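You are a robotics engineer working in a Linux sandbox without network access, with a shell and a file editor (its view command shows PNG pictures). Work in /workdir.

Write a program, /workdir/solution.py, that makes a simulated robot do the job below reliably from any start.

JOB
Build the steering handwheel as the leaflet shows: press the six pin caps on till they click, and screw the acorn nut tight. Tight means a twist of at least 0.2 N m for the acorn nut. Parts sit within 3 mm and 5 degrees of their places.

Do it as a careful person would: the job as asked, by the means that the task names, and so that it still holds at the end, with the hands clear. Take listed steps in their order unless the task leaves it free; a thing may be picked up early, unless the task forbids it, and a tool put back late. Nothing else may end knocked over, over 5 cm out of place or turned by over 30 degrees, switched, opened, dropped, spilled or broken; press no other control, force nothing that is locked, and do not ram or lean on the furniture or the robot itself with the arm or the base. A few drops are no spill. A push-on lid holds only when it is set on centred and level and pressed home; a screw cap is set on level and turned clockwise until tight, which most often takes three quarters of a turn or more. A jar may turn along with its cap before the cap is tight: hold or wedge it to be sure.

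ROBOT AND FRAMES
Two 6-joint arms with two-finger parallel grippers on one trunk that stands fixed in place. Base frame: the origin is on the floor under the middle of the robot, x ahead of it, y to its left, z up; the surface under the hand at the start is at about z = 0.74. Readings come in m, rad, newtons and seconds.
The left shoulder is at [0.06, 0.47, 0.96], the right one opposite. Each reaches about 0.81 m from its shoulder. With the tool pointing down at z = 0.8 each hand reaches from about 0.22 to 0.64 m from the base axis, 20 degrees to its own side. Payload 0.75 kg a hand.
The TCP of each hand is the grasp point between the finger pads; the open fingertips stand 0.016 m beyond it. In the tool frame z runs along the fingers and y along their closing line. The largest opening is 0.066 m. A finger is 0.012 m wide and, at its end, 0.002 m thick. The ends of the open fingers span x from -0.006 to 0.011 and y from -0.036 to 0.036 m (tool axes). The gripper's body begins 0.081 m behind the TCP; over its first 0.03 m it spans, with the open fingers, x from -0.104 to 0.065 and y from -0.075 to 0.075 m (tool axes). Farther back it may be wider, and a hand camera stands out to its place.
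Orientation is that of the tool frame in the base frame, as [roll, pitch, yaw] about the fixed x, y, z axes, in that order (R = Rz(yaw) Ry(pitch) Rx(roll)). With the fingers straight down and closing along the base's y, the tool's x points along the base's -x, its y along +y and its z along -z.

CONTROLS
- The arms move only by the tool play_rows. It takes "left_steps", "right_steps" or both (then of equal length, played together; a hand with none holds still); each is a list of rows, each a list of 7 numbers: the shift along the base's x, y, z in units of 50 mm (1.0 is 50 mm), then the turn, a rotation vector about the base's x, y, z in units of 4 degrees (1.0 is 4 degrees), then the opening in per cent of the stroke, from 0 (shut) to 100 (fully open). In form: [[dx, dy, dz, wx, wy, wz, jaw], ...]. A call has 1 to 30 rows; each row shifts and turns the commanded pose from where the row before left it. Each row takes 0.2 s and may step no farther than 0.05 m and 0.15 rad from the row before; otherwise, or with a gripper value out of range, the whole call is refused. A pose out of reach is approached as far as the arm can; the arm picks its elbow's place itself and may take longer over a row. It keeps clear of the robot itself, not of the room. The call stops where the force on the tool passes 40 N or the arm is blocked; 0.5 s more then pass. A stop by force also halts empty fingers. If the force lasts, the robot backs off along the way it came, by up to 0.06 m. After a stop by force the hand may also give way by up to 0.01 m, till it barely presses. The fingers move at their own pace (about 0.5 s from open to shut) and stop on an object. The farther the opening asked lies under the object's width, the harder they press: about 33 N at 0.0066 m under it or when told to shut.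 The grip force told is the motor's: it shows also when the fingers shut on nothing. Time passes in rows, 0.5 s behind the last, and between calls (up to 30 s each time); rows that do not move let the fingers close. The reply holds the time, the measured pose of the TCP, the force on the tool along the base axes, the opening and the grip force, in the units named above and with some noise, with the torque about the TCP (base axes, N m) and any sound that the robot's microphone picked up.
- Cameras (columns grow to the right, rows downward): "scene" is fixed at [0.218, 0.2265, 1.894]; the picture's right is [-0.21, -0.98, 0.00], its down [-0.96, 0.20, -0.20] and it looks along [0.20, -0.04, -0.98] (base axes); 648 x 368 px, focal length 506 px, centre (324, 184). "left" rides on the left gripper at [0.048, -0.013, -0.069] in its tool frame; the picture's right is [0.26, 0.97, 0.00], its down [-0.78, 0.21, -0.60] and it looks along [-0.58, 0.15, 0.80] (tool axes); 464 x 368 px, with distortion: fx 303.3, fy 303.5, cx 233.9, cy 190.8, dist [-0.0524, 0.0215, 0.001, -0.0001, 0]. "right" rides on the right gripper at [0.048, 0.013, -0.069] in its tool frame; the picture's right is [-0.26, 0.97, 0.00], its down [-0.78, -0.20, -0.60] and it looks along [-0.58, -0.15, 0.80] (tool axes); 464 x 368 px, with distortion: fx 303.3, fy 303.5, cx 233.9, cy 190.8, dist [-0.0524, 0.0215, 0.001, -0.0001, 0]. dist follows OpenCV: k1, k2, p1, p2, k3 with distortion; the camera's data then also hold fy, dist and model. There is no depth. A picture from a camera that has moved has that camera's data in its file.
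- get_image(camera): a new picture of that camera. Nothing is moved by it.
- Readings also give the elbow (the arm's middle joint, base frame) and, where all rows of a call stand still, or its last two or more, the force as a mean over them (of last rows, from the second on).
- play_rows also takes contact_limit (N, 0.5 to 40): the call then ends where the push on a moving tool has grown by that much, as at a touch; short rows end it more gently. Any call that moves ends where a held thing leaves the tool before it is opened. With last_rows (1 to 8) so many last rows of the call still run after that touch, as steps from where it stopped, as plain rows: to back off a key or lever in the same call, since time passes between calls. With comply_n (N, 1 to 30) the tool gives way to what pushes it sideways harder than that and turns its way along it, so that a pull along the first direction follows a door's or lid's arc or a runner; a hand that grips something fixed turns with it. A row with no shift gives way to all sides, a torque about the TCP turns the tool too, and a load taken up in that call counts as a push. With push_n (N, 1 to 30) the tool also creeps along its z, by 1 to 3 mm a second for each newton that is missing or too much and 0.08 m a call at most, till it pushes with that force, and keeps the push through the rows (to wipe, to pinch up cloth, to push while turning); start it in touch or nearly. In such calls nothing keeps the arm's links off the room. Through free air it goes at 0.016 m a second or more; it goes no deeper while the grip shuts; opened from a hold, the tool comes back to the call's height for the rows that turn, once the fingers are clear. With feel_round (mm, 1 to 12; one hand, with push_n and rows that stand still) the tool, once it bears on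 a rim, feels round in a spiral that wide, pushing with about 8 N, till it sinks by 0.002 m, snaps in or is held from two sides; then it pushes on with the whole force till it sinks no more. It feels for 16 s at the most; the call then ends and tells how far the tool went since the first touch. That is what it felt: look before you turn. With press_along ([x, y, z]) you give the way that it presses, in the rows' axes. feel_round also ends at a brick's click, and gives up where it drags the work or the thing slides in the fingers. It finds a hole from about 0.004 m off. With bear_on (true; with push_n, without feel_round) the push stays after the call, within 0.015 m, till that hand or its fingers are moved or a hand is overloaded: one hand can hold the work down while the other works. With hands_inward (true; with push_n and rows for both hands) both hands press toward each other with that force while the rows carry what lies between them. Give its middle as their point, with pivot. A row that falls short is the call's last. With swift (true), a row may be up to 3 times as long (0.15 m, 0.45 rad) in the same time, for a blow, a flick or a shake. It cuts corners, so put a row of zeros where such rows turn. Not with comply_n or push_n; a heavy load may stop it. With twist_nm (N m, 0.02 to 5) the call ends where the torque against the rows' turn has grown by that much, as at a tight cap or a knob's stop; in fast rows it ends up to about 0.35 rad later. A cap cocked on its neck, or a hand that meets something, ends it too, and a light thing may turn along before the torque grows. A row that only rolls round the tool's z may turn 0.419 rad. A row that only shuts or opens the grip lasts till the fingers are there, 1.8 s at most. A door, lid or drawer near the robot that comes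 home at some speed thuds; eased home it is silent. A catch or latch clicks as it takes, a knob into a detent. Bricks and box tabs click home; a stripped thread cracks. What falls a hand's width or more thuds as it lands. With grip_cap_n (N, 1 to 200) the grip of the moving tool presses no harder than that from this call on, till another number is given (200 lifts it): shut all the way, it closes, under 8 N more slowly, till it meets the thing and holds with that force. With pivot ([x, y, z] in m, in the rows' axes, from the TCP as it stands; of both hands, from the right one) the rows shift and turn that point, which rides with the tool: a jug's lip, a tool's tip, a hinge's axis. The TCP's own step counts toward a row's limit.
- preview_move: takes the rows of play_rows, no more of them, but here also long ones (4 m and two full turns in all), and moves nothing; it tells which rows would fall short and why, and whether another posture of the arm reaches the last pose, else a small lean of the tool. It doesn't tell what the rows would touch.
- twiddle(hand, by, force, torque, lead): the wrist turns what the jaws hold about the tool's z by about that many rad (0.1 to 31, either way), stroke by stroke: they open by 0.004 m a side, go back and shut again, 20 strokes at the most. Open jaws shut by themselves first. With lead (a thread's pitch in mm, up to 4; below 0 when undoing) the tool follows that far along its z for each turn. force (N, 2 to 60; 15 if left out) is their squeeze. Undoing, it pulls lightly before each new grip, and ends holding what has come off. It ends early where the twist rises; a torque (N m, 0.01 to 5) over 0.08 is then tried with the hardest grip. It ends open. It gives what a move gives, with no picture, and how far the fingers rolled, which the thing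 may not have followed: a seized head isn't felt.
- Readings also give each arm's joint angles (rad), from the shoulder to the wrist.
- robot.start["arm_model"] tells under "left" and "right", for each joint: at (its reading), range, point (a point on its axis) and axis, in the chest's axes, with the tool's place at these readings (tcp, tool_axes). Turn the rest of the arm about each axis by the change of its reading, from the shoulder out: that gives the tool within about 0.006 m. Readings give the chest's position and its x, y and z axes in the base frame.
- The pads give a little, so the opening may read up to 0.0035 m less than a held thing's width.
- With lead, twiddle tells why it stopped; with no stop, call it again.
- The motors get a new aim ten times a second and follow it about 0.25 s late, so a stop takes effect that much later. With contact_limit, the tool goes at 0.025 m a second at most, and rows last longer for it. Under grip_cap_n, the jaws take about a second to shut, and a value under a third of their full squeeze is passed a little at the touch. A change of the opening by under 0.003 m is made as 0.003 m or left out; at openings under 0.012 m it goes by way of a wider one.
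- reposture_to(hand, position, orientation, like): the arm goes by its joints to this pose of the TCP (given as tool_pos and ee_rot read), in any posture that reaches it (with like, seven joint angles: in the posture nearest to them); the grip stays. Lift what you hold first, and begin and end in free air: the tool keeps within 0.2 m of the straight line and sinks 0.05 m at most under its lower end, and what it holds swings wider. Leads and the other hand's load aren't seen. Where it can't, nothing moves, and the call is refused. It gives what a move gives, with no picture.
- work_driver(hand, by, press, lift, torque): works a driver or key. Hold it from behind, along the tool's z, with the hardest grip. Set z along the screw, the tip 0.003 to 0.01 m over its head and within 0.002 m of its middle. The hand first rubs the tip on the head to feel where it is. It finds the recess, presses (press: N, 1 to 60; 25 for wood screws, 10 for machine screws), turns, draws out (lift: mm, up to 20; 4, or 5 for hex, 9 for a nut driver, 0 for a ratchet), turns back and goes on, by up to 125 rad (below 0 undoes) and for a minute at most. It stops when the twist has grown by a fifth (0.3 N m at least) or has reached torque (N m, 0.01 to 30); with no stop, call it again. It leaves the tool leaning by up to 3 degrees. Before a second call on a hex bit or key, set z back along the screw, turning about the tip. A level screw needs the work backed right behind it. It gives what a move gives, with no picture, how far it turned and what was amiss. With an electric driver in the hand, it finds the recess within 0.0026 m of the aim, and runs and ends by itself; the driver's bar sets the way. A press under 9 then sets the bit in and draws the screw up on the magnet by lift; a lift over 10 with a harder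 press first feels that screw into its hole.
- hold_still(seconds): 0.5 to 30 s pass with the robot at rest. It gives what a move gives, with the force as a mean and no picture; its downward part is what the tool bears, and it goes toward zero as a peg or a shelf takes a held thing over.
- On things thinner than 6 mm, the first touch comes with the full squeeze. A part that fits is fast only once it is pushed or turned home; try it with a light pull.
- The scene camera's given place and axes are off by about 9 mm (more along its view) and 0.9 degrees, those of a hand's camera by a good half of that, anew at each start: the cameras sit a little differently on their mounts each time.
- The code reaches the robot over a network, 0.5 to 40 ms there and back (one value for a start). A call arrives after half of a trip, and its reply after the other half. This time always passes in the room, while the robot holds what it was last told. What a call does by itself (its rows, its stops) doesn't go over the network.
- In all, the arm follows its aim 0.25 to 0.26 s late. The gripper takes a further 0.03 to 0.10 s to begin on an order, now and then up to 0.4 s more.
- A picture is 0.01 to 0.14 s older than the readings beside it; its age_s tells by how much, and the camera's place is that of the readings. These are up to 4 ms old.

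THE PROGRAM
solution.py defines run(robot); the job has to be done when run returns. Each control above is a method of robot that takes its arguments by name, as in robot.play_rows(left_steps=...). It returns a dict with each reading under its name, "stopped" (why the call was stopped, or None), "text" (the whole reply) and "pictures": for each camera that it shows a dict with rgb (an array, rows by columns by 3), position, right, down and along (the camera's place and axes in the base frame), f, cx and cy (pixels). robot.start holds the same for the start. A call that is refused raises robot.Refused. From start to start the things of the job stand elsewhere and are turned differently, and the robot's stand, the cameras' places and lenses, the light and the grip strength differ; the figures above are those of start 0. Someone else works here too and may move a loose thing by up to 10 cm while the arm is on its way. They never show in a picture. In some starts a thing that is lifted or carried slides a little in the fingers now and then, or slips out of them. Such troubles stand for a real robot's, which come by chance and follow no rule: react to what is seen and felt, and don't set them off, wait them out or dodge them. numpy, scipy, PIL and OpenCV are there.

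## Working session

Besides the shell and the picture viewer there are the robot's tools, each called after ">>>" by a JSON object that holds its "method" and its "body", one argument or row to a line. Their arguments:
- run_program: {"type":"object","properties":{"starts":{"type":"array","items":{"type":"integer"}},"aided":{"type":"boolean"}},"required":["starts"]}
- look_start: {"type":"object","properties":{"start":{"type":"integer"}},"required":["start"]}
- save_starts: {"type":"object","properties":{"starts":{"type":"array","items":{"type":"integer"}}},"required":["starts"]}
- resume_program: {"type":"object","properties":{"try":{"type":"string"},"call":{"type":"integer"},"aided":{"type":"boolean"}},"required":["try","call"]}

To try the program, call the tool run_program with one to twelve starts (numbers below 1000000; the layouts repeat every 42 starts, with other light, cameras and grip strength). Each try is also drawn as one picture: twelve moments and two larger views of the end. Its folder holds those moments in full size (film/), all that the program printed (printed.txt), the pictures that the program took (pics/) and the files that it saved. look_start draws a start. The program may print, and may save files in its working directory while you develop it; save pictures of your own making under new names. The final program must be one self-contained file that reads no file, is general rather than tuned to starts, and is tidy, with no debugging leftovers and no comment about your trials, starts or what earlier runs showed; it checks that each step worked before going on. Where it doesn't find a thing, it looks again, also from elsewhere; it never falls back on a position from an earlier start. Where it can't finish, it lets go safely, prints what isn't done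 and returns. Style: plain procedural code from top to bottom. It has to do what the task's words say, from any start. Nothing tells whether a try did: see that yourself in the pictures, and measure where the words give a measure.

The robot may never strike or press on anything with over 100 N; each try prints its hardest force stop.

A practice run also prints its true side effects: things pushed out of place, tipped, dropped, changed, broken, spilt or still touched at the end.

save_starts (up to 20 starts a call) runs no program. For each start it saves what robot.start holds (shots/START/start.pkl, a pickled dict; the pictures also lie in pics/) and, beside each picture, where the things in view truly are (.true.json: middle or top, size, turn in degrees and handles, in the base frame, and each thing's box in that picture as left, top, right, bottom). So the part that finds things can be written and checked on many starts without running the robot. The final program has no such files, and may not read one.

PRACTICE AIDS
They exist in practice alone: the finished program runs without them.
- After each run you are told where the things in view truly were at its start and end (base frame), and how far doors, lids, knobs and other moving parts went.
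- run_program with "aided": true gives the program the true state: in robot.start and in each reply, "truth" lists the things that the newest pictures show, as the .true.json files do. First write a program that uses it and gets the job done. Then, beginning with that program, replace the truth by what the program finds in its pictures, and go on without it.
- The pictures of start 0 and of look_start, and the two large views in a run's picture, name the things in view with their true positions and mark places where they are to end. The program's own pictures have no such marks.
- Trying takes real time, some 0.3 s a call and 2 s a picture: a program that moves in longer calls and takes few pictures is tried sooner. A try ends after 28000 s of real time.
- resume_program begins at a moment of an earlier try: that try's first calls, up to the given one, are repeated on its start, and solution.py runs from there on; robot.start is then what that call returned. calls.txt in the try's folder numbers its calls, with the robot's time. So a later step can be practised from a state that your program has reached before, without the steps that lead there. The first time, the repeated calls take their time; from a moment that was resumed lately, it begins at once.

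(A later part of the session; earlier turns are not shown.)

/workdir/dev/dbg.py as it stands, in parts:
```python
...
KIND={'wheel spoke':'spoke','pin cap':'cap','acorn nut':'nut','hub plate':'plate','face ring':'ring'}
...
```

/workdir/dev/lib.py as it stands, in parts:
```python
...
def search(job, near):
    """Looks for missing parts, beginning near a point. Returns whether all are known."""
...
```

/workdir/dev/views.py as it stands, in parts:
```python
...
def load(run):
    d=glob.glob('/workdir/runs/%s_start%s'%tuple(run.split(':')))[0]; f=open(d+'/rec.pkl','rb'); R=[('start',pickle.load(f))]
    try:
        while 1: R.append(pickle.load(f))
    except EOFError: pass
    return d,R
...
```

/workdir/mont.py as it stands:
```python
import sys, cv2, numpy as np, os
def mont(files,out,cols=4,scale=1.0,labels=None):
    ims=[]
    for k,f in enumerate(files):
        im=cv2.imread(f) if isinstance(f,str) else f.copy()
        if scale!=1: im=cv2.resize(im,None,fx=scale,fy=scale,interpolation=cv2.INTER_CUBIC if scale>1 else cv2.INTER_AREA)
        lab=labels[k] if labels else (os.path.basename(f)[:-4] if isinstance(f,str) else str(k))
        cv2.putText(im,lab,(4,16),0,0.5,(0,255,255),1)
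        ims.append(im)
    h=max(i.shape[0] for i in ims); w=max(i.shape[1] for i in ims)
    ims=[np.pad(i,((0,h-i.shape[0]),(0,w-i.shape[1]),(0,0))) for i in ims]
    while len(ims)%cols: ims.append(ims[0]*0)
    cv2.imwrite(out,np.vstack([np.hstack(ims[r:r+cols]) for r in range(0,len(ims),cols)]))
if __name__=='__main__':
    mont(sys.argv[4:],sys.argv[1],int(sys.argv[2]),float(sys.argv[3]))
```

View /workdir/runs/034_start52/film.png

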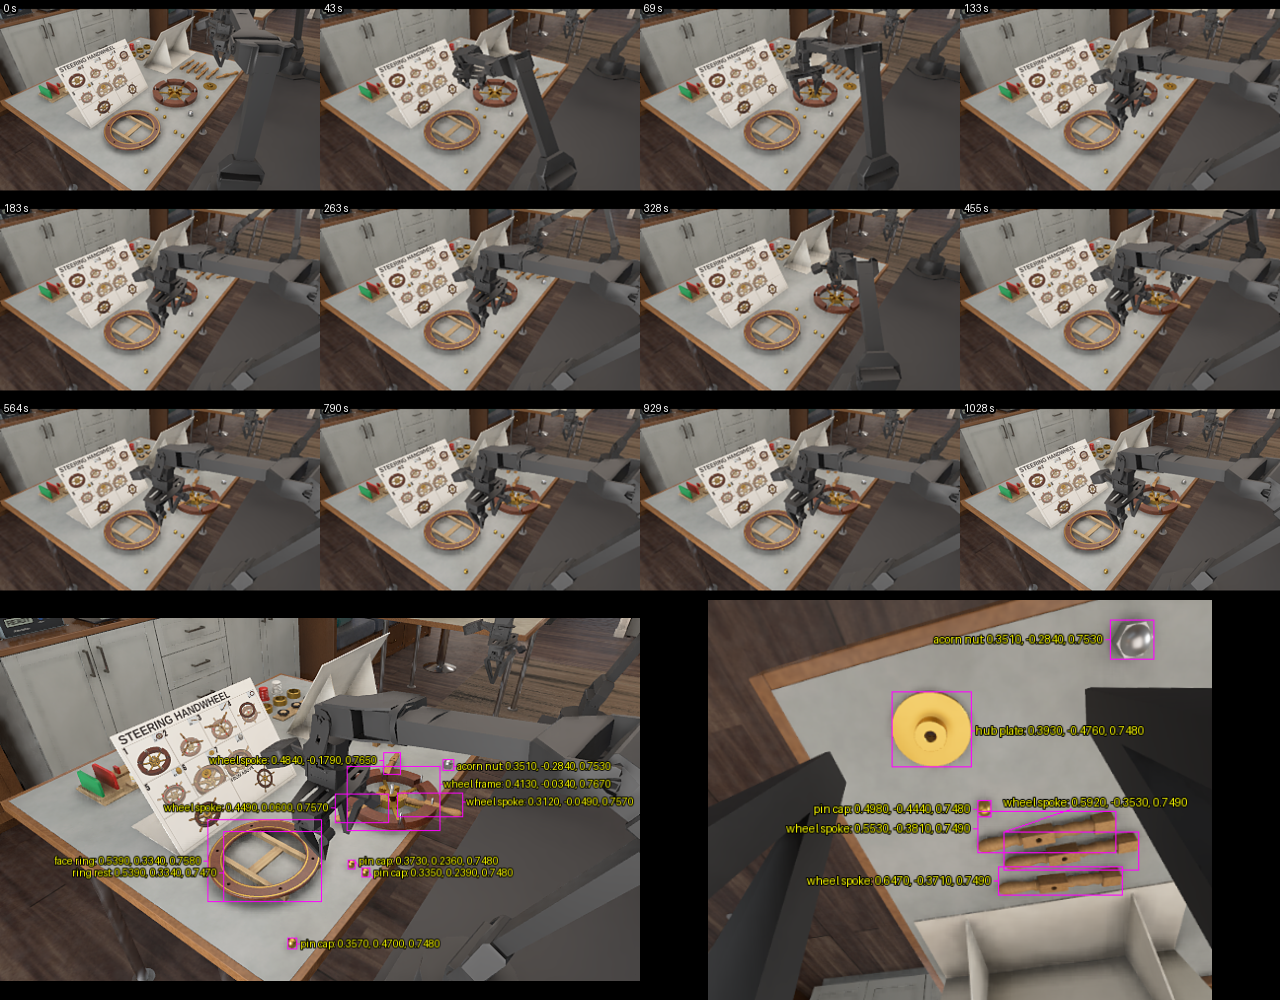

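```bash
cd /workdir; ls runs/034_start52/pics | wc -l; ls runs/034_start52/pics | sed -n 1,6p; python - <<'E'
import sys,pickle; sys.path.insert(0,'dev')
from dbg import *
f=open('runs/034_start52/rec.pkl','rb'); pickle.load(f); ims=[]
for n in range(1,366):
    name,r=pickle.load(f)
    if n in (347,349,353,357): ims.append(list(r['pictures'].values())[0]['rgb'][:,:,::-1]); print([ (t['centre'],t['yaw'],t['tilt']) for t in r['truth'] if 'spoke' in t['name'] and t['tilt']])
cv2.imwrite('/tmp/m.png',np.vstack([np.hstack(ims[:2]),np.hstack(ims[2:])]))
E
grep -n "twid" runs/034_start56/log.txt | cut -c1-420; sed -n '/^1111 /,/^1150 /p' runs/034_start56/log.txt | cut -c1-130 | grep -v get_
```

```text
448
000_left.json
000_left.png
000_right.json
000_right.png
000_scene.json
000_scene.png
[([0.484, -0.179, 0.765], -75.0, 164)]
[([0.484, -0.179, 0.765], -75.0, 164)]
[([0.484, -0.179, 0.765], -75.0, 164)]
[([0.484, -0.179, 0.765], -75.0, 164)]
1623:1110 1304s twid r screw_down p[414 -77 808] F[0 0 0] w39.6 STOP the twist at the wrist rose to the torque asked for | fingers rolled: 2.304 / strokes: 3 / stopped: the twist at the wrist rose to the torque asked for
1670:1148 1384s twid r screw_down p[413 -76 813] F[0 0 0] w39.3 STOP the twist at the wrist rose to the torque asked for | fingers rolled: 8.36 / strokes: 5 / stopped: the twist at the wrist rose to the torque asked for
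1716:1185 1437s twid r screw_down p[416 -79 806] F[ 0  0 -1] w39.3 STOP the twist at the wrist rose to the torque asked for | fingers rolled: 0.454 / strokes: 2 / stopped: the twist at the wrist rose to the torque asked for
1763:1223 1536s twid r screw_down p[414 -75 790] F[-1 -1 -1] w39.3 | fingers rolled: 9.425 / strokes: 5
1780:1236 1594s twid r screw_down p[416 -76 819] F[-2 -1  3] w22.0 STOP the grip shut on nothing | fingers rolled: 4.538 / strokes: 4 / stopped: the grip shut on nothing
1796:1248 1658s twid r screw_down p[414 -78 801] F[-1 -2  0] w39.6 | fingers rolled: 9.425 / strokes: 6
1812:1260 1689s twid r screw_down p[414 -81 801] F[1 1 0] w39.5 STOP the twist at the wrist rose to the torque asked for | fingers rolled: 0.244 / strokes: 2 / stopped: the twist at the wrist rose to the torque asked for
1862:1301 1783s twid r screw_down p[417 -78 808] F[2 0 0] w39.5 STOP the twist at the wrist rose to the torque asked for | fingers rolled: 7.714 / strokes: 5 / stopped: the twist at the wrist rose to the torque asked for
1885:1315 1816s twid r screw_down p[415 -83 800] F[ 0  1 -1] w39.6 STOP the twist at the wrist rose to the torque asked for | fingers rolled: 0.0 / strokes: 2 / stopped: the twist at the wrist rose to the torque asked for
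1111 1305s play r screw_down>let_go>set_jaw p[414 -77 808] F[ 0  0 -1] w53.6
1112 1307s play r screw_down>let_go>move p[415 -77 867] F[ 0  1 -1] w53.6
1113 1309s play r close_on>travel>move p[419 -74 880] F[-1  0 -1] w65.7
     track_wheel True #737 q0.75 n646 d[-0.  -0.  -0.   0.   0.2 -0. ] true-est [1 2 0] yaw 0 tilt 0
1115 1312s play r close_on>move p[417 -76 833] F[0 0 0] w39.6
     track_wheel True #739 q0.74 n533 d[ 0.   0.   0.   0.1  0.1 -0. ] true-est [1 2 0] yaw 0 tilt 0
1117 1313s play r close_on>move p[418 -76 827] F[0 0 0] w39.6
1118 1314s play r descend p[417 -75 818] F[-1  0  1] w39.6
1119 1315s play r descend p[416 -76 811] F[-2 -1  0] w39.6
1120 1315s play r descend p[415 -76 806] F[-3 -3  1] w39.6
     descend [-2.6 -1.2 -1.5  0.1] F1
1121 1317s play r close_on>set_jaw p[415 -76 806] F[-3 -4  2] w25.5
     close_on True
1122 1318s play r tighten>push p[415 -76 806] F[-1 -2 17] w25.5
1123 1319s play r tighten>push p[415 -76 806] F[ 0 -2 17] w25.5
1124 1320s play r tighten>push p[415 -76 806] F[ 0  0 18] w25.5
1125 1322s play r tighten>push p[415 -76 806] F[-2 -2 18] w25.5
1126 1323s play r tighten>push p[415 -76 806] F[-2 -2 18] w25.5
1127 1324s play r tighten>push p[416 -76 806] F[ 2  1 18] w25.5
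1128 1325s play r tighten>push p[415 -76 806] F[-1 -1 15] w25.5
1129 1326s play r tighten>push p[415 -76 806] F[ 0 -1 15] w25.5
1130 1327s play r tighten>push p[416 -76 806] F[ 0 -1 17] w25.5
1131 1328s play r tighten>push p[415 -76 806] F[-1 -2 16] w25.5
1132 1330s play r tighten>push p[415 -76 806] F[-1 -2 17] w25.5
1133 1331s play r tighten>push p[415 -76 806] F[ 0  0 18] w25.5
1134 1332s play r tighten>push p[415 -76 806] F[ 0  0 16] w25.5
1135 1333s play r tighten>push p[415 -76 806] F[-6 -5  2] w25.5
     tighten False
1136 1334s play r screw_down>let_go>set_jaw p[416 -76 806] F[-2 -2  1] w39.5
1137 1336s play r screw_down>let_go>move p[418 -72 869] F[ 1  1 -2] w39.5
1138 1337s play r close_on>travel>move p[419 -76 876] F[3 4 0] w65.5
     track_wheel True #741 q0.75 n718 d[ 0.   0.  -0.  -0.   0.2 -0. ] true-est [1 1 0] yaw 0 tilt 0
1140 1339s play r close_on>move p[418 -79 838] F[1 0 0] w39.5
     track_wheel True #743 q0.75 n534 d[ 0.   0.   0.  -0.1  0.1 -0. ] true-est [1 2 0] yaw 0 tilt 0
1142 1341s play r close_on>move p[417 -76 825] F[0 0 2] w39.5
1143 1342s play r descend p[417 -76 818] F[0 1 1] w39.5
1144 1342s play r descend p[417 -76 813] F[-1  1  1] w39.5
1145 1343s play r descend p[417 -76 810] F[0 1 0] w39.5
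1146 1344s play r descend p[417 -76 808] F[0 1 1] w39.5
     descend [-0.6  0.6  0.2 -0.2] F1
1147 1345s play r close_on>set_jaw p[417 -76 808] F[0 0 7] w25.3
     close_on True
1148 1384s twid r screw_down p[413 -76 813] F[0 0 0] w39.3 STOP the twist at the wrist rose to the torque asked for | fingers roll
1149 1386s play r screw_down>let_go>set_jaw p[413 -76 813] F[0 0 0] w53.3
1150 1387s play r screw_down>let_go>move p[414 -76 873] F[ 1  0 -1] w53.3
```

View /tmp/m.png

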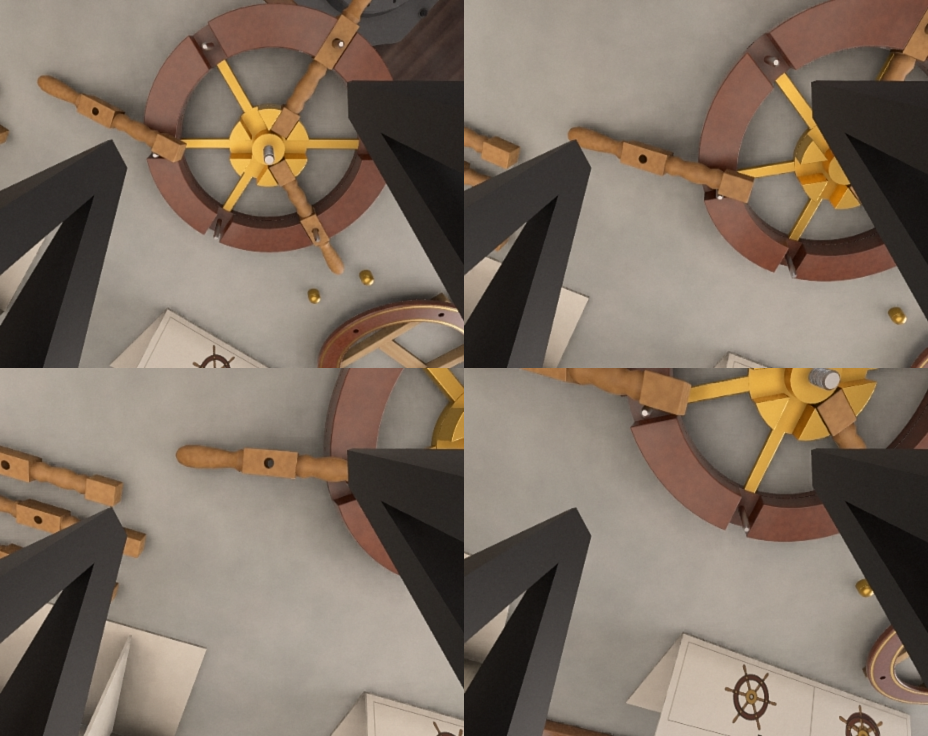

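```bash
cd /workdir; cat > dev/t70.py <<'E'
from dbg import *
import glob,re
for d in sorted(glob.glob('/workdir/runs/0[23]*_start*')):
    if not os.path.exists(d+'/rec.pkl') or not os.path.exists(d+'/log.txt'): continue
    L=[l for l in open(d+'/log.txt') if not l.startswith(' ')]
    if not L or not L[0].startswith('1 '): continue
    ev=[(int(l.split()[0]),l) for l in L if 'left the tool' in l]
    if len(L)<300: continue
    print(d[-11:],len(L),end=' ')
    if not ev: print(); continue
    f=open(d+'/rec.pkl','rb'); pickle.load(f); T={}
    for n in range(1,min(len(L),ev[-1][0]+14)+1):
        name,r=pickle.load(f)
        if r.get('truth') and name=='get_image': T[n]=r['truth']
    for n,l in ev:
        p=np.array([int(x) for x in re.search(r'p\[(.*?)\]',l).group(1).split()])/1e3
        before={}
        for k in sorted(T):
            if k<n:
                for t in T[k]: before[t['name'],tuple(np.round(t['centre'],2))]=1
        new={}
        for k in sorted(T):
            if n<k<n+14:
                for t in T[k]:
                    if (t['name'],tuple(np.round(t['centre'],2))) not in before and t['name'] in KIND and np.linalg.norm(np.array(t['centre'][:2])-p[:2])<.2: new[t['name']]=(t['centre'],t['tilt'])
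        print('\n    ',n,l.split()[4][:20],p,new,end='')
    print()
E
python dev/t70.py 2>&1 | cut -c1-200
```

```text
/024_start0 1299 
     487 thread_on>carry>trav [ 0.33 -0.16  0.83] {'wheel spoke': ([0.311, -0.162, 0.749], 90)}
/024_start1 1314 
     510 thread_on>carry>trav [ 0.59 -0.44  0.84] {}
/024_start2 1349 
/024_start3 2141 
029_start46 1448 
029_start47 1250 
     1017 thread_on>carry>trav [ 0.35 -0.25  0.84] {'hub plate': ([0.342, -0.323, 0.748], 0)}
     1109 pick>move [ 0.52 -0.43  0.79] {}
029_start48 303 
029_start49 1418 
     543 thread_on>carry>trav [ 0.57 -0.48  0.84] {'wheel spoke': ([0.567, -0.556, 0.749], 90)}
     699 relocate>put_down>ca [ 0.4  -0.31  0.83] {'wheel spoke': ([0.409, -0.216, 0.757], 0)}
029_start50 1242 
029_start51 1360 
032_start48 680 
     229 pick>move [ 0.44 -0.47  0.8 ] {}
     615 thread_on>carry>trav [0.35 0.17 0.83] {}
032_start53 1112 
032_start54 2228 
032_start56 356 
032_start57 571 
032_start58 1052 
034_start52 640 
     343 thread_on>carry>trav [ 0.45 -0.11  0.84] {'wheel spoke': ([0.484, -0.179, 0.765], 164)}
034_start54 1054 
034_start56 1341 
     132 relocate>put_down>ca [ 0.55 -0.29  0.8 ] {'wheel spoke': ([0.536, -0.292, 0.749], 0)}
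     1034 thread_on>carry>trav [ 0.45 -0.48  0.8 ] {'hub plate': ([0.448, -0.56, 0.748], 0)}
034_start57 1060 
```

```bash
cd /workdir; cat dev/src/40_vision.py dev/src/50_colour.py; sed -n 1,149p dev/src/30_shapes.py
```

```text
# ---------------------------------------------------------------- fitting outlines to pictures

# Turns red, green and blue into brightness and two strengthened colour differences.
VIVID = np.array([[0.3, 1.5, 0], [0.4, -1.5, 1.5], [0.3, 0, -1.5]], np.float32)


def camera_pose(picture):
    return pose(nearest_rotation([picture["right"], picture["down"], picture["along"]]), picture["position"])


def project(view, points):
    """The pixels of points given in the camera's frame."""
    lens = view["lens"]
    return points[..., :2] / np.maximum(points[..., 2:], 0.003) * lens[[0, 1], [0, 1]] + lens[:2, 2]


def look(job, hand):
    """Takes a picture with a hand's camera and returns it as a view."""
    arm, picture = job[hand], job["robot"].get_image(camera=hand)["pictures"][hand]
    lens = np.array([[picture["f"], 0, picture["cx"]], [0, picture.get("fy", picture["f"]), picture["cy"]], [0, 0, 1]])
    rgb = cv2.undistort(picture["rgb"], lens, np.array(picture.get("dist", np.zeros(5)), float))
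    # Both readings are a little noisy; their mean tells where the robot takes the camera to sit.
    arm["pictures"] += 1
    given = inverse(forward(arm, arm["angles"])[0]) @ camera_pose(picture)
    arm["given_mount"] = displaced(arm["given_mount"], gap(given, arm["given_mount"]) / arm["pictures"])
    angles = joint_angles(arm, camera_pose(picture) @ inverse(arm["given_mount"]), arm["angles"])
    view = {"hand": hand, "lens": lens, "angles": (angles + arm["angles"]) / 2, "width": arm["width"],
            "image": cv2.GaussianBlur(rgb.astype(np.float32), (0, 0), 0.7)}
    return located(job, view)


def located(job, view):
    """Gives a view its camera's pose and the mask of what the fingers leave open."""
    arm = job[view["hand"]]
    view["tool"] = forward(arm, view["angles"] + arm["bias"])[0]
    view["pose"] = view["tool"] @ arm["mount"]
    hidden = np.zeros(view["image"].shape[:2], np.uint8)
    for corners in both_fingers(FINGER_BLADE, view["width"]) + both_fingers(FINGER_ROOT, view["width"]):
        pixels = project(view, placed(inverse(arm["mount"]), corners))
        cv2.fillConvexPoly(hidden, cv2.convexHull(np.round(pixels).astype(np.int32)), 1)
    hidden[[0, -1]], hidden[:, [0, -1]] = 1, 1
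    view["open"] = 1 - cv2.dilate(hidden, np.ones((7, 7)))
    return view


def sample(image, pixels, mode=cv2.INTER_LINEAR):
    """The image at a two-dimensional array of pixels; zero outside it."""
    pixels = np.clip(pixels, -10, 2000).astype(np.float32)
    return cv2.remap(image, pixels[..., 0], pixels[..., 1], mode)


def in_sight(view, points, things):
    """Which points of the room the view shows, not hidden by the fingers or these things."""
    seen = placed(inverse(view["pose"]), points)
    shown = (seen[:, 2] > 0.02) & (sample(view["open"], project(view, seen)[None], cv2.INTER_NEAREST)[0] > 0)
    rays = view["pose"][:3, 3] - points[shown]
    steps = np.r_[np.arange(0.001, 0.012, 0.001), np.arange(0.012, 0.11, 0.0025)]
    trail = points[shown, None] + steps[:, None] * (rays / np.linalg.norm(rays, axis=1)[:, None])[:, None]
    shown[shown] = ~within(things, trail).any(1)
    return shown


def visible_edges(view, group, others=()):
    """The edges that the view shows of a group of things, in the frame of its first."""
    eye = view["pose"][:3, 3]
    edges = np.vstack([placed_edges(body_pose(thing), outline(thing["kind"], placed(inverse(body_pose(thing)), eye)))
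                       for thing in group])
    edges = edges[in_sight(view, edges[:, :3], list(group) + list(others))]
    return placed_edges(inverse(group[0]["pose"]), edges)


def edge_pixels(view, seen, edges):
    """The pixels of edge points and the normals there, for a pose in the camera's frame."""
    pixels = project(view, placed(seen, edges[:, :3]))
    along = project(view, placed(seen, edges[:, :3] + 1e-4 * edges[:, 3:6])) - pixels
    return pixels, np.c_[-along[:, 1], along[:, 0]] / (np.linalg.norm(along, axis=1)[:, None] + 1e-12)


def find_edges(view, pixels, normals, shades, reach):
    """How far along each normal the likeliest edge lies, and its contrast."""
    offsets = np.arange(-reach - 1, reach + 1.01, 0.5)
    across = pixels[:, None] + offsets[:, None] * normals[:, None]
    sideways = 1.5 * np.c_[-normals[:, 1], normals[:, 0]][:, None]
    profile = sum(sample(view["image"], across + k * sideways) for k in (-1, 0, 1)) / 3
    change = profile[:, 2:] - profile[:, :-2]
    contrast = np.linalg.norm(change, axis=2)
    peaks = (contrast[:, 1:-1] >= contrast[:, :-2]) & (contrast[:, 1:-1] > contrast[:, 2:])
    peaks &= change[:, 1:-1, 1] * shades[:, None] >= 0
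    peaks &= sample(view["open"], across[:, 2:-2], cv2.INTER_NEAREST) > 0
    score = peaks * np.sqrt(contrast[:, 1:-1]) * np.exp(-(offsets[2:-2] / reach) ** 2)
    rows, best = np.arange(len(pixels)), score.argmax(1) + 1
    before, peak, after = (contrast[rows, best + k] for k in (-1, 0, 1))
    offset = offsets[best + 1] + 0.25 * (before - after) / np.minimum(before - 2 * peak + after, -1e-6)
    return offset, np.where(score.max(1) > 0, peak, 0)


def refine(view, seen, edges, spread, step, reaches):
    """Moves edges onto the picture's, from a step off the expected pose and held to it by spread.

    Returns the step, what the picture tells of it, and how far each point misses, with 1 for a near miss.
    """
    for reach in reaches:
        pixels, normals = edge_pixels(view, seen @ twist(step), edges)
        offset, contrast = find_edges(view, pixels, normals, edges[:, 6], reach)
        wanted = (pixels * normals).sum(1) + offset
        for _ in range(3):
            current = seen @ twist(step)
            points = placed(current, edges[:, :3])
            error = (project(view, points) * normals).sum(1) - wanted
            pull = normals * view["lens"][0, 0] / points[:, 2:]
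            pull = np.c_[pull, -(pull * points[:, :2]).sum(1) / points[:, 2]] @ current[:3, :3]
            jacobian = np.c_[pull, np.cross(edges[:, :3], pull)]
            weight = np.clip(contrast / 15 - 0.2, 0, 1) / (1 + (error / (0.25 * reach)) ** 2) ** 2
            weight /= (0.35 * reach) ** 2
            information = jacobian.T @ (jacobian * weight[:, None])
            step = step - np.linalg.solve(information + np.diag(spread ** -2),
                                          jacobian.T @ (weight * error) + step / spread ** 2)
    return step, information, np.where(contrast > 4, np.abs(error) / np.maximum(0.8, 0.12 / points[:, 2]), np.inf)


def outcome(expected, edges, step=np.zeros(6), information=np.zeros((6, 6)), misses=np.inf):
    """A fitted pose, with the number and share of matched points. Stripes are too often dull to count."""
    matched = np.broadcast_to(misses < 1.5, len(edges))[edges[:, 6] == 0]
    return {"pose": expected @ twist(step), "information": information,
            "matched": int(matched.sum()), "share": matched.sum() / max(len(matched), 1)}


def edge_directions(view, blur):
    """The way that the picture's edges run, as doubled angles, about as long for faint as for strong ones."""
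    if blur not in view:
        soft = cv2.GaussianBlur(view["image"], (0, 0), blur) @ VIVID
        right, down = (cv2.Sobel(soft, cv2.CV_32F, *order) for order in ((1, 0), (0, 1)))
        doubled = np.dstack([(right ** 2 - down ** 2).sum(2), 2 * (right * down).sum(2)])
        strength = np.linalg.norm(doubled, axis=2, keepdims=True)
        view[blur] = doubled / (strength + 30) ** 0.85 * view["open"][..., None]
    return view[blur]


def likely_steps(view, seen, edges, spread, count):
    """A few unlike steps off the expected pose that lay the edges along edges of the picture."""
    edges, chance = edges[::len(edges) // 120 + 1], np.random.default_rng(0)
    steps = np.zeros((1, 6))
    for scale, blur in ((1.1, 2.0), (0.25, 1.0)):
        steps = np.vstack([steps, np.resize(steps, (1200, 6)) + chance.normal(size=(1200, 6)) * spread * scale])
        turns = Rotation.from_rotvec(steps[:, 3:]).as_matrix().transpose(0, 2, 1)
        pixels, ahead = (project(view, placed(seen, points @ turns + steps[:, None, :3]))
                         for points in (edges[:, :3], edges[:, :3] + 1e-4 * edges[:, 3:6]))
        doubled = heading(2 * bearing((ahead - pixels).T)).T
        score = -(sample(edge_directions(view, blur), pixels) * doubled).sum(2).mean(1)
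        best = []
        for _ in range(count):
            best.append(score.argmax())
            score[np.linalg.norm(pixels - pixels[best[-1]], axis=2).mean(1) < 3] = -np.inf
        steps = steps[best]
    return list(steps)


def fit_edges(view, expected, edges, spread):
    """Fits edges, given in the frame of an expected pose, which may be off by spread along its axes."""
    if len(edges) < 12:
        return outcome(expected, edges)
    seen, spread = inverse(view["pose"]) @ expected, np.maximum(spread, 1e-6)
    starts = [np.zeros(6)] + likely_steps(view, seen, edges, spread, 4)
    schedules = [(5, 4, 3, 2, 2)] + [(12, 10, 8, 6, 5, 4, 3, 2, 2)] * int(spread.max() > 0.02)
    results = [refine(view, seen, edges, spread, step, reaches) for step in starts for reaches in schedules]
    return outcome(expected, edges, *max(results, key=lambda r: np.sum(r[2] < 1) - np.sum((r[0] / spread) ** 2) / 2))


def fit(view, group, spread, others=()):
    """Fits a rigid group of things, then again with the edges that show at the pose found."""
    expected, spread = group[0]["pose"], np.maximum(spread, 1e-6)
    rough = fit_edges(view, expected, visible_edges(view, group, others), spread)
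    shift, step = rough["pose"] @ inverse(expected), untwist(inverse(expected) @ rough["pose"])
    edges = visible_edges(view, [{**thing, "pose": shift @ thing["pose"]} for thing in group], others)
    if min(len(edges), rough["matched"]) < 12:
        return outcome(expected, edges, step)
    return outcome(expected, edges, *refine(view, inverse(view["pose"]) @ expected, edges, spread, step, (4, 3, 2, 2)))


# ---------------------------------------------------------------- the table seen from above

CELL = 0.002


def grid(low, high, cell):
    return np.stack(np.meshgrid(*(np.arange(a, b, cell) for a, b in zip(low, high)), indexing="ij"), -1)


def patch(view):
    """The cells of the table round the middle of a view."""
    ray = view["pose"][:3, :3] @ [0, -0.2, 1]
    middle = view["pose"][:2, 3] + ray[:2] * (view["pose"][2, 3] - TABLE) / max(-ray[2], 0.5)
    return middle + grid((-0.3, -0.3), (0.3, 0.3), CELL)


def tints(view):
    """How coloured, how brassy and how bright each pixel is, next to the grey mat."""
    if "tints" not in view:
        logs = np.log(view["image"] + 4)
        red, yellow, light = logs[..., 0] - logs[..., 1], logs[..., 1] - logs[..., 2], logs[..., 1]
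        mat = (view["open"] > 0) & (light > np.percentile(light[view["open"] > 0], 40))
        mat &= red + yellow < np.percentile((red + yellow)[mat], 60)
        red, yellow, light = (plane - np.median(plane[mat]) for plane in (red, yellow, light))
        view["tints"] = np.dstack([np.clip((red + yellow - 0.15) / 0.2, 0, 1),
                                   np.clip((yellow - 1.6 * red - 0.05) / 0.15, 0, 1) * (red + yellow > 0.25),
                                   light]).astype(np.float32)
    return view["tints"]


def from_above(view, cells, height):
    """The view's tints laid on cells at a height over the table, and which of them it shows."""
    seen = placed(inverse(view["pose"]), np.dstack([cells, np.full(cells.shape[:2], TABLE + height)]))
    pixels = project(view, seen)
    steep = view["pose"][2, 3] - TABLE - height > 0.45 * np.linalg.norm(seen, axis=2)
    shown = sample(view["open"], pixels, cv2.INTER_NEAREST) * (steep & (seen[..., 2] > 0.02))
    return sample(tints(view), pixels), shown.astype(np.float32)


def band(inner, outer):
    """A ring of cells."""
    size = int(outer / CELL) + 1
    radius = CELL * np.hypot(*np.mgrid[-size:size + 1, -size:size + 1])
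    return ((radius >= inner) & (radius <= outer)).astype(np.float32)


def mean_over(plane, shown, stencil, least=0.5):
    """The mean under a stencil at each cell; NaN where too little of it is shown."""
    cover = cv2.filter2D(shown, -1, stencil, borderType=cv2.BORDER_CONSTANT)
    total = cv2.filter2D(plane * shown, -1, stencil, borderType=cv2.BORDER_CONSTANT)
    return np.where(cover > least * stencil.sum(), total / np.maximum(cover, 1e-6), np.nan)


def peaks(score, cells, least, spacing):
    """The indices, best first, at which a score peaks above least."""
    score, found = np.nan_to_num(score, nan=-1.0), []
    while score.max() > least and len(found) < 8:
        found.append(np.unravel_index(score.argmax(), score.shape))
        score[np.linalg.norm(cells - cells[found[-1]], axis=2) < spacing] = -1
    return found


def rim_score(planes, shown):
    """How much each cell looks like the middle of a wooden rim."""
    coloured = planes[..., 0]
    return (mean_over(coloured, shown, band(RIM_IN + 0.005, RIM_OUT - 0.005), 0.35)
            - mean_over(coloured, shown, band(RIM_OUT + 0.006, RIM_OUT + 0.02), 0.25) / 2
            - mean_over(coloured, shown, band(0.05, RIM_IN - 0.008), 0.35) / 2)


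def spot_frame(view):
    """The rough pose of the wheel frame, by its rim, brass hub and ribs; None if not in view."""
    cells = patch(view)
    planes, shown = from_above(view, cells, 0.018)
    hub = mean_over(planes[..., 1], shown, band(0, HUB_RADIUS - 0.005))
    found = peaks(rim_score(planes, shown) + np.minimum(hub, 0.6), cells, 0.8, 1.0)
    if not found:
        return None
    planes, shown = from_above(view, cells, RIB_TOP)
    offsets = cells - cells[found[0]]
    ribs = (planes[..., 0] + planes[..., 1]) * shown * (np.abs(np.linalg.norm(offsets, axis=2) - 0.066) < 0.014)
    return level(*cells[found[0]], TABLE, np.angle(np.sum(ribs * np.exp(6j * bearing(offsets.T).T))) / 6)


# ---------------------------------------------------------------- shapes of the parts
# An outline is an array of edge points: position, direction, and shade. The shade is 1 or -1
# where it is known that the edge's right or left side, seen from above, is the brighter.

def line(start, end, count):
    start, along = np.array(start, float), np.subtract(end, start)
    points = start + (np.arange(count)[:, None] + 0.5) / count * along
    return np.c_[points, np.tile(along / np.linalg.norm(along), (count, 1)), np.zeros(count)]


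def arc(radius, z, count, span=(0, 2 * np.pi), x=0.0, shade=0):
    cos, sin = heading(span[0] + (np.arange(count) + 0.5) / count * (span[1] - span[0]))
    ones = np.ones(count)
    return np.c_[x + radius * cos, radius * sin, z * ones, -sin, cos, 0 * ones, shade * ones]


def placed_edges(matrix, edges):
    return np.c_[placed(matrix, edges[:, :3]), edges[:, 3:6] @ matrix[:3, :3].T, edges[:, 6]]


def sixfold(edges):
    return np.vstack([placed_edges(level(yaw=k * SIXTH), np.vstack(edges)) for k in range(6)])


def block(ends, count):
    half, edges = SPOKE_SIDE / 2, []
    for z in (0, SPOKE_SIDE):
        edges += [line([ends[0], y, z], [ends[1], y, z], count) for y in (-half, half)]
        edges += [line([x, -half, z], [x, half, z], 6) for x in ends]
    return edges + [line([x, y, 0], [x, y, SPOKE_SIDE], 5) for x in ends for y in (-half, half)]


def turned(profile, eye, count, at=np.eye(4)):
    """The two sides, seen from eye, of a body turned about z. Profile rows are (z, radius)."""
    profile, eye = np.array(profile), placed(inverse(at), eye)
    steps = np.diff(profile, axis=0)
    lengths = np.r_[0, np.cumsum(np.hypot(*steps.T))]
    spots = (np.arange(count) + 0.5) / count * lengths[-1]
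    z, radius = (np.interp(spots, lengths, column) for column in profile.T)
    slope = (steps[:, 1] / steps[:, 0])[np.searchsorted(lengths, spots) - 1]
    cosine = (radius - slope * (z - eye[2])) / np.hypot(*eye[:2])
    sides = []
    for sign in (-1, 1):
        cos, sin = heading(bearing(eye) + sign * np.arccos(np.clip(cosine, -1, 1)))
        points = np.c_[radius * cos, radius * sin, z]
        along = np.cross(np.c_[cos, sin, -slope], points - eye)
        along /= np.linalg.norm(along, axis=1)[:, None]
        sides.append(np.c_[points, along, np.zeros(count)][np.abs(cosine) < 1])
    return placed_edges(at, np.vstack(sides))


def dome(radius, base, top):
    return [(base + (top - base) * np.sin(a), radius * np.cos(a)) for a in np.linspace(0, np.pi / 2, 24)]


def rounded(profile, eye, count):
    """The curved parts of the outline, seen from eye, of a convex body turned about z."""
    z, radius = np.array(profile).T
    sight = ([0, 0, z.mean()] - eye) / np.linalg.norm([0, 0, z.mean()] - eye)
    side = np.r_[heading(bearing(sight) + np.pi / 2), 0]
    normals = heading((np.arange(count) + 0.5) * 2 * np.pi / count).T @ [side, np.cross(sight, side)]
    flat = np.hypot(normals[:, :1], normals[:, 1:2])
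    outermost = np.argmax(flat * radius + normals[:, 2:] * z, axis=1)
    points = np.c_[normals[:, :2] / flat * radius[outermost, None], z[outermost]]
    return np.c_[points, np.cross(normals, sight), np.zeros(count)]


def inside_turned(profile, z, radius):
    return radius < np.interp(z, *np.array(profile).T, left=0, right=0) - 0.0003


def folded(points):
    """Radius, and x, |y| and z within the nearest of six sectors."""
    radius = np.hypot(points[:, 0], points[:, 1])
    x, y = radius * heading(wrapped(bearing(points.T), SIXTH))
    return radius, x, np.abs(y), points[:, 2]


def frame_sector():
    edges = [arc(BOSS_RADIUS, RIM_TOP, 5, (0, SIXTH))]
    for radius, count in ((RIM_IN, 20), (RIM_OUT, 24), (HUB_RADIUS, 7)):
        cut = np.arcsin(SLOT_HALF / radius)
        edges += [arc(radius, RIM_TOP, count, (cut, SIXTH - cut)), arc(radius, SLOT_FLOOR, 4, (-cut, cut))]
    edges += [arc(radius, 0, 14, (0, SIXTH)) for radius in (RIM_IN, RIM_OUT)]
    inner, outer, hub = np.sqrt(np.square([RIM_IN, RIM_OUT, HUB_RADIUS]) - SLOT_HALF ** 2)
    for y in (-SLOT_HALF, SLOT_HALF):
        for z, count in ((RIM_TOP, 10), (SLOT_FLOOR, 5)):
            edges += [line([inner, y, z], [outer, y, z], count), line([BOSS_RADIUS, y, z], [hub, y, z], count - 2)]
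        edges += [line([x, y, SLOT_FLOOR], [x, y, RIM_TOP], 5) for x in (inner, outer, hub)]
    return edges + [line([HUB_RADIUS, y, RIB_TOP], [RIM_IN, y, RIB_TOP], 12) for y in (-RIB_HALF, RIB_HALF)]


FRAME_EDGES = sixfold(frame_sector())
RING_EDGES = sixfold([arc(radius, z, 14, (0, SIXTH)) for radius in (RIM_IN + 0.0005, RIM_OUT - 0.0005)
                      for z in (0, RING_HEIGHT)]
                     + [arc(radius, RING_HEIGHT, 14, (0, SIXTH), shade=shade)
                        for stripe in STRIPES for radius, shade in zip(stripe, (1, -1))]
                     + [arc(HOLE_RADIUS, RING_HEIGHT, 24, x=PIN_CIRCLE)])
SPOKE_EDGES = np.vstack(block(SPOKE_FOOT, 8) + block(SPOKE_BLOCK, 12) + [arc(HOLE_RADIUS, SPOKE_SIDE, 20)])
SPOKE_AXIS = twist([0, 0, SPOKE_SIDE / 2, 0, np.pi / 2, 0])
SPOKE_WAIST = np.array([(-66.8, 7), (-61, 8.4), (-55, 6.8), (-47, 8.5), (-40, 8.1), (-32, 6.5), (-25.5, 8.4),
                        (-19.5, 7.1)]) / 1000
SPOKE_HANDLE = np.array([(19.5, 7.1), (24, 8.4), (27, 6.3), (32, 5.9), (45, 7.8), (58, 8.8), (68, 8.3), (73, 6.2),
                         (76, 1)]) / 1000
PLATE_EDGES = np.vstack([arc(HUB_RADIUS, z, 60) for z in (0, PLATE_FLANGE)]
                        + [arc(BOSS_RADIUS, z, 30) for z in (PLATE_FLANGE, PLATE_HEIGHT)]
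                        + [arc(PLATE_HOLE, PLATE_HEIGHT, 20)])
CAP_PROFILE = [(0, CAP_RADIUS), (CAP_WALL, CAP_RADIUS)] + dome(CAP_DOME, CAP_WALL, CAP_HEIGHT)[1:]
NUT_PROFILE = dome(NUT_DOME, NUT_WALL, NUT_HEIGHT)
NUT_EDGE = NUT_FLAT / np.sqrt(3)
NUT_EDGES = sixfold([line([NUT_FLAT, -NUT_EDGE, z], [NUT_FLAT, NUT_EDGE, z], 6) for z in (0, NUT_WALL)]
                    + [line([NUT_FLAT, NUT_EDGE, 0], [NUT_FLAT, NUT_EDGE, NUT_WALL], 6)])


def post(radius, foot, top, eye, at):
    sides = turned([(foot, radius), (top - 0.002, radius)], eye, 12, at)
    return np.vstack([sides, placed_edges(at, arc(radius - 0.001, top, 10))])


def outline(kind, eye):
    """All edges of a part, in its own frame, for a camera at eye."""
    if kind == "frame":
        pins = [post(PIN_RADIUS, SLOT_FLOOR + 0.004, PIN_TOP, eye, level(*PIN_CIRCLE * heading(k * SIXTH)))
                for k in range(6)]
        return np.vstack([FRAME_EDGES, post(STUD_RADIUS, RIM_TOP + 0.002, STUD_TOP, eye, np.eye(4))] + pins)
    if kind == "spoke":
        return np.vstack([SPOKE_EDGES] + [turned(side, eye, 20, SPOKE_AXIS) for side in (SPOKE_WAIST, SPOKE_HANDLE)])
    if kind == "plate":
        return np.vstack([PLATE_EDGES, turned([(PLATE_FLANGE, BOSS_RADIUS), (PLATE_HEIGHT, BOSS_RADIUS)], eye, 5)])
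    if kind == "cap":
        near = bearing(eye) + np.array([-1.1, 1.1])
        rims = [arc(CAP_RADIUS, CAP_WALL, 20, near), arc(CAP_RADIUS, 0, 20, near), arc(PIN_RADIUS, 0, 12)]
        return np.vstack([rounded(CAP_PROFILE, eye, 48), turned(CAP_PROFILE[:2], eye, 6)] + rims[:3 if eye[2] < 0 else 1])
    if kind == "nut":
        return np.vstack([NUT_EDGES, rounded(NUT_PROFILE, eye, 40)])
    return RING_EDGES


def inside(kind, points):
    """Which points, in a part's own frame, lie inside it."""
    if kind == "spoke":
        x, y, z = points[:, 0], np.abs(points[:, 1]), np.abs(points[:, 2] - SPOKE_SIDE / 2)
        square = ((x > SPOKE_FOOT[0]) & (x < SPOKE_FOOT[1])) | (np.abs(x) < SPOKE_BLOCK[1])
        return np.where(square, np.maximum(y, z) < SPOKE_SIDE / 2,
                        inside_turned(np.vstack([SPOKE_WAIST, SPOKE_HANDLE]), x, np.hypot(y, z)))
    radius, x, y, z = folded(points)
    rim = (radius > RIM_IN) & (radius < RIM_OUT)
```

```bash
cd /workdir; cat dev/views.py; cat > dev/t71.py <<'E'
from dbg import *
import glob
def views(d,want):
    f=open(d+'/rec.pkl','rb'); pickle.load(f); n=0
    while n<max(want):
        name,r=pickle.load(f); n+=1
        if n in want: yield n,r
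ims=[]
for d in sorted(glob.glob('/workdir/runs/0[23][492]_start[45]?')):
    L=open(d+'/log.txt').read().split('\n'); k=[i for i,l in enumerate(L) if 'MARK' in l and 'plate' in l]
    if not k: continue
    n=int(L[k[0]].split()[1]); g=[int(l.split()[0]) for l in L[k[0]:] if ' get_ ' in l and 'thread_on' in l]
    n=[int(l.split()[0]) for l in L[:k[0]] if ' get_ ' in l][-1]
    for n,r in views(d,{n}):
        rgb=list(r['pictures'].values())[0]['rgb']; v={'image':cv2.GaussianBlur(rgb.astype(np.float32),(0,0),.7),'open':(rgb.max(2)>60).astype(np.uint8)}
        logs=np.log(v['image']+4); red,yel,li=logs[...,0]-logs[...,1],logs[...,1]-logs[...,2],logs[...,1]
        mat=(v['open']>0)&(li>np.percentile(li[v['open']>0],40)); mat&=red+yel<np.percentile((red+yel)[mat],60)
        red,yel,li=(p-np.median(p[mat]) for p in (red,yel,li))
        H=np.histogram2d(yel[v['open']>0],red[v['open']>0],bins=(184,116),range=((-.2,1.64),(-.2,.96)))[0][::-1]
        H=cv2.applyColorMap(np.uint8(np.clip(np.log1p(H)*45,0,255)),cv2.COLORMAP_JET)
        for x in (20,70): H[:,x]=128
        for y in (164,114,64): H[y]=128
        ims.append(np.hstack([cv2.resize(rgb[:,:,::-1],(232,184)),H]))
ims=ims[:9]; ims+=[ims[0]*0]*(-len(ims)%3)
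cv2.imwrite('/tmp/m.png',np.vstack([np.hstack(ims[i:i+3]) for i in range(0,len(ims),3)]))
E
python dev/t71.py
```

```text
"""rebuilds the views of a run from rec.pkl with a saved job's calibration"""
from dbg import *
import glob
def load(run):
    d=glob.glob('/workdir/runs/%s_start%s'%tuple(run.split(':')))[0]; f=open(d+'/rec.pkl','rb'); R=[('start',pickle.load(f))]
    try:
        while 1: R.append(pickle.load(f))
    except EOFError: pass
    return d,R
def job_at(d,n):
    ks=sorted(int(x.split('_')[-1][:-4]) for x in glob.glob(d+'/job_[0-9]*.pkl')); k=max([x for x in ks if x<=n] or ks[:1])
    job=pickle.load(open(d+'/job_%d.pkl'%k,'rb')); job['robot']=Fake(); return job
def view_at(d,R,n,job=None):
    job=job or job_at(d,n); assert R[n][0]=='get_image',R[n][0]
    take_readings(job,next(r for k,r in R[n::-1] if k!='get_image')); h=list(R[n][1]['pictures'])[0]; job['robot'].pic=R[n][1]['pictures'][h]; job['robot'].truth=R[n][1].get('truth')
    return job,look(job,h)
def crop(view,p,r=45,n=300,edges=None):
    c=project(view,placed(inverse(view['pose']),np.array(p))); s=n/2/r; M=np.array([[s,0,n/2-s*c[0]],[0,s,n/2-s*c[1]]])
    im=cv2.warpAffine(np.clip(view['image'][:,:,::-1],0,255).astype(np.uint8),M,(n,n),flags=cv2.INTER_CUBIC)
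    for e,col in edges or []:
        for u in project(view,placed(inverse(view['pose']),e[:,:3])): cv2.circle(im,tuple(np.round(M@np.r_[u,1]).astype(int)),1,col,-1)
    return im
def sheet(ims,cols,name='/tmp/m.png'):
    ims=ims+[np.zeros_like(ims[0])]*(-len(ims)%cols); cv2.imwrite(name,np.vstack([np.hstack(ims[i:i+cols]) for i in range(0,len(ims),cols)]))
```

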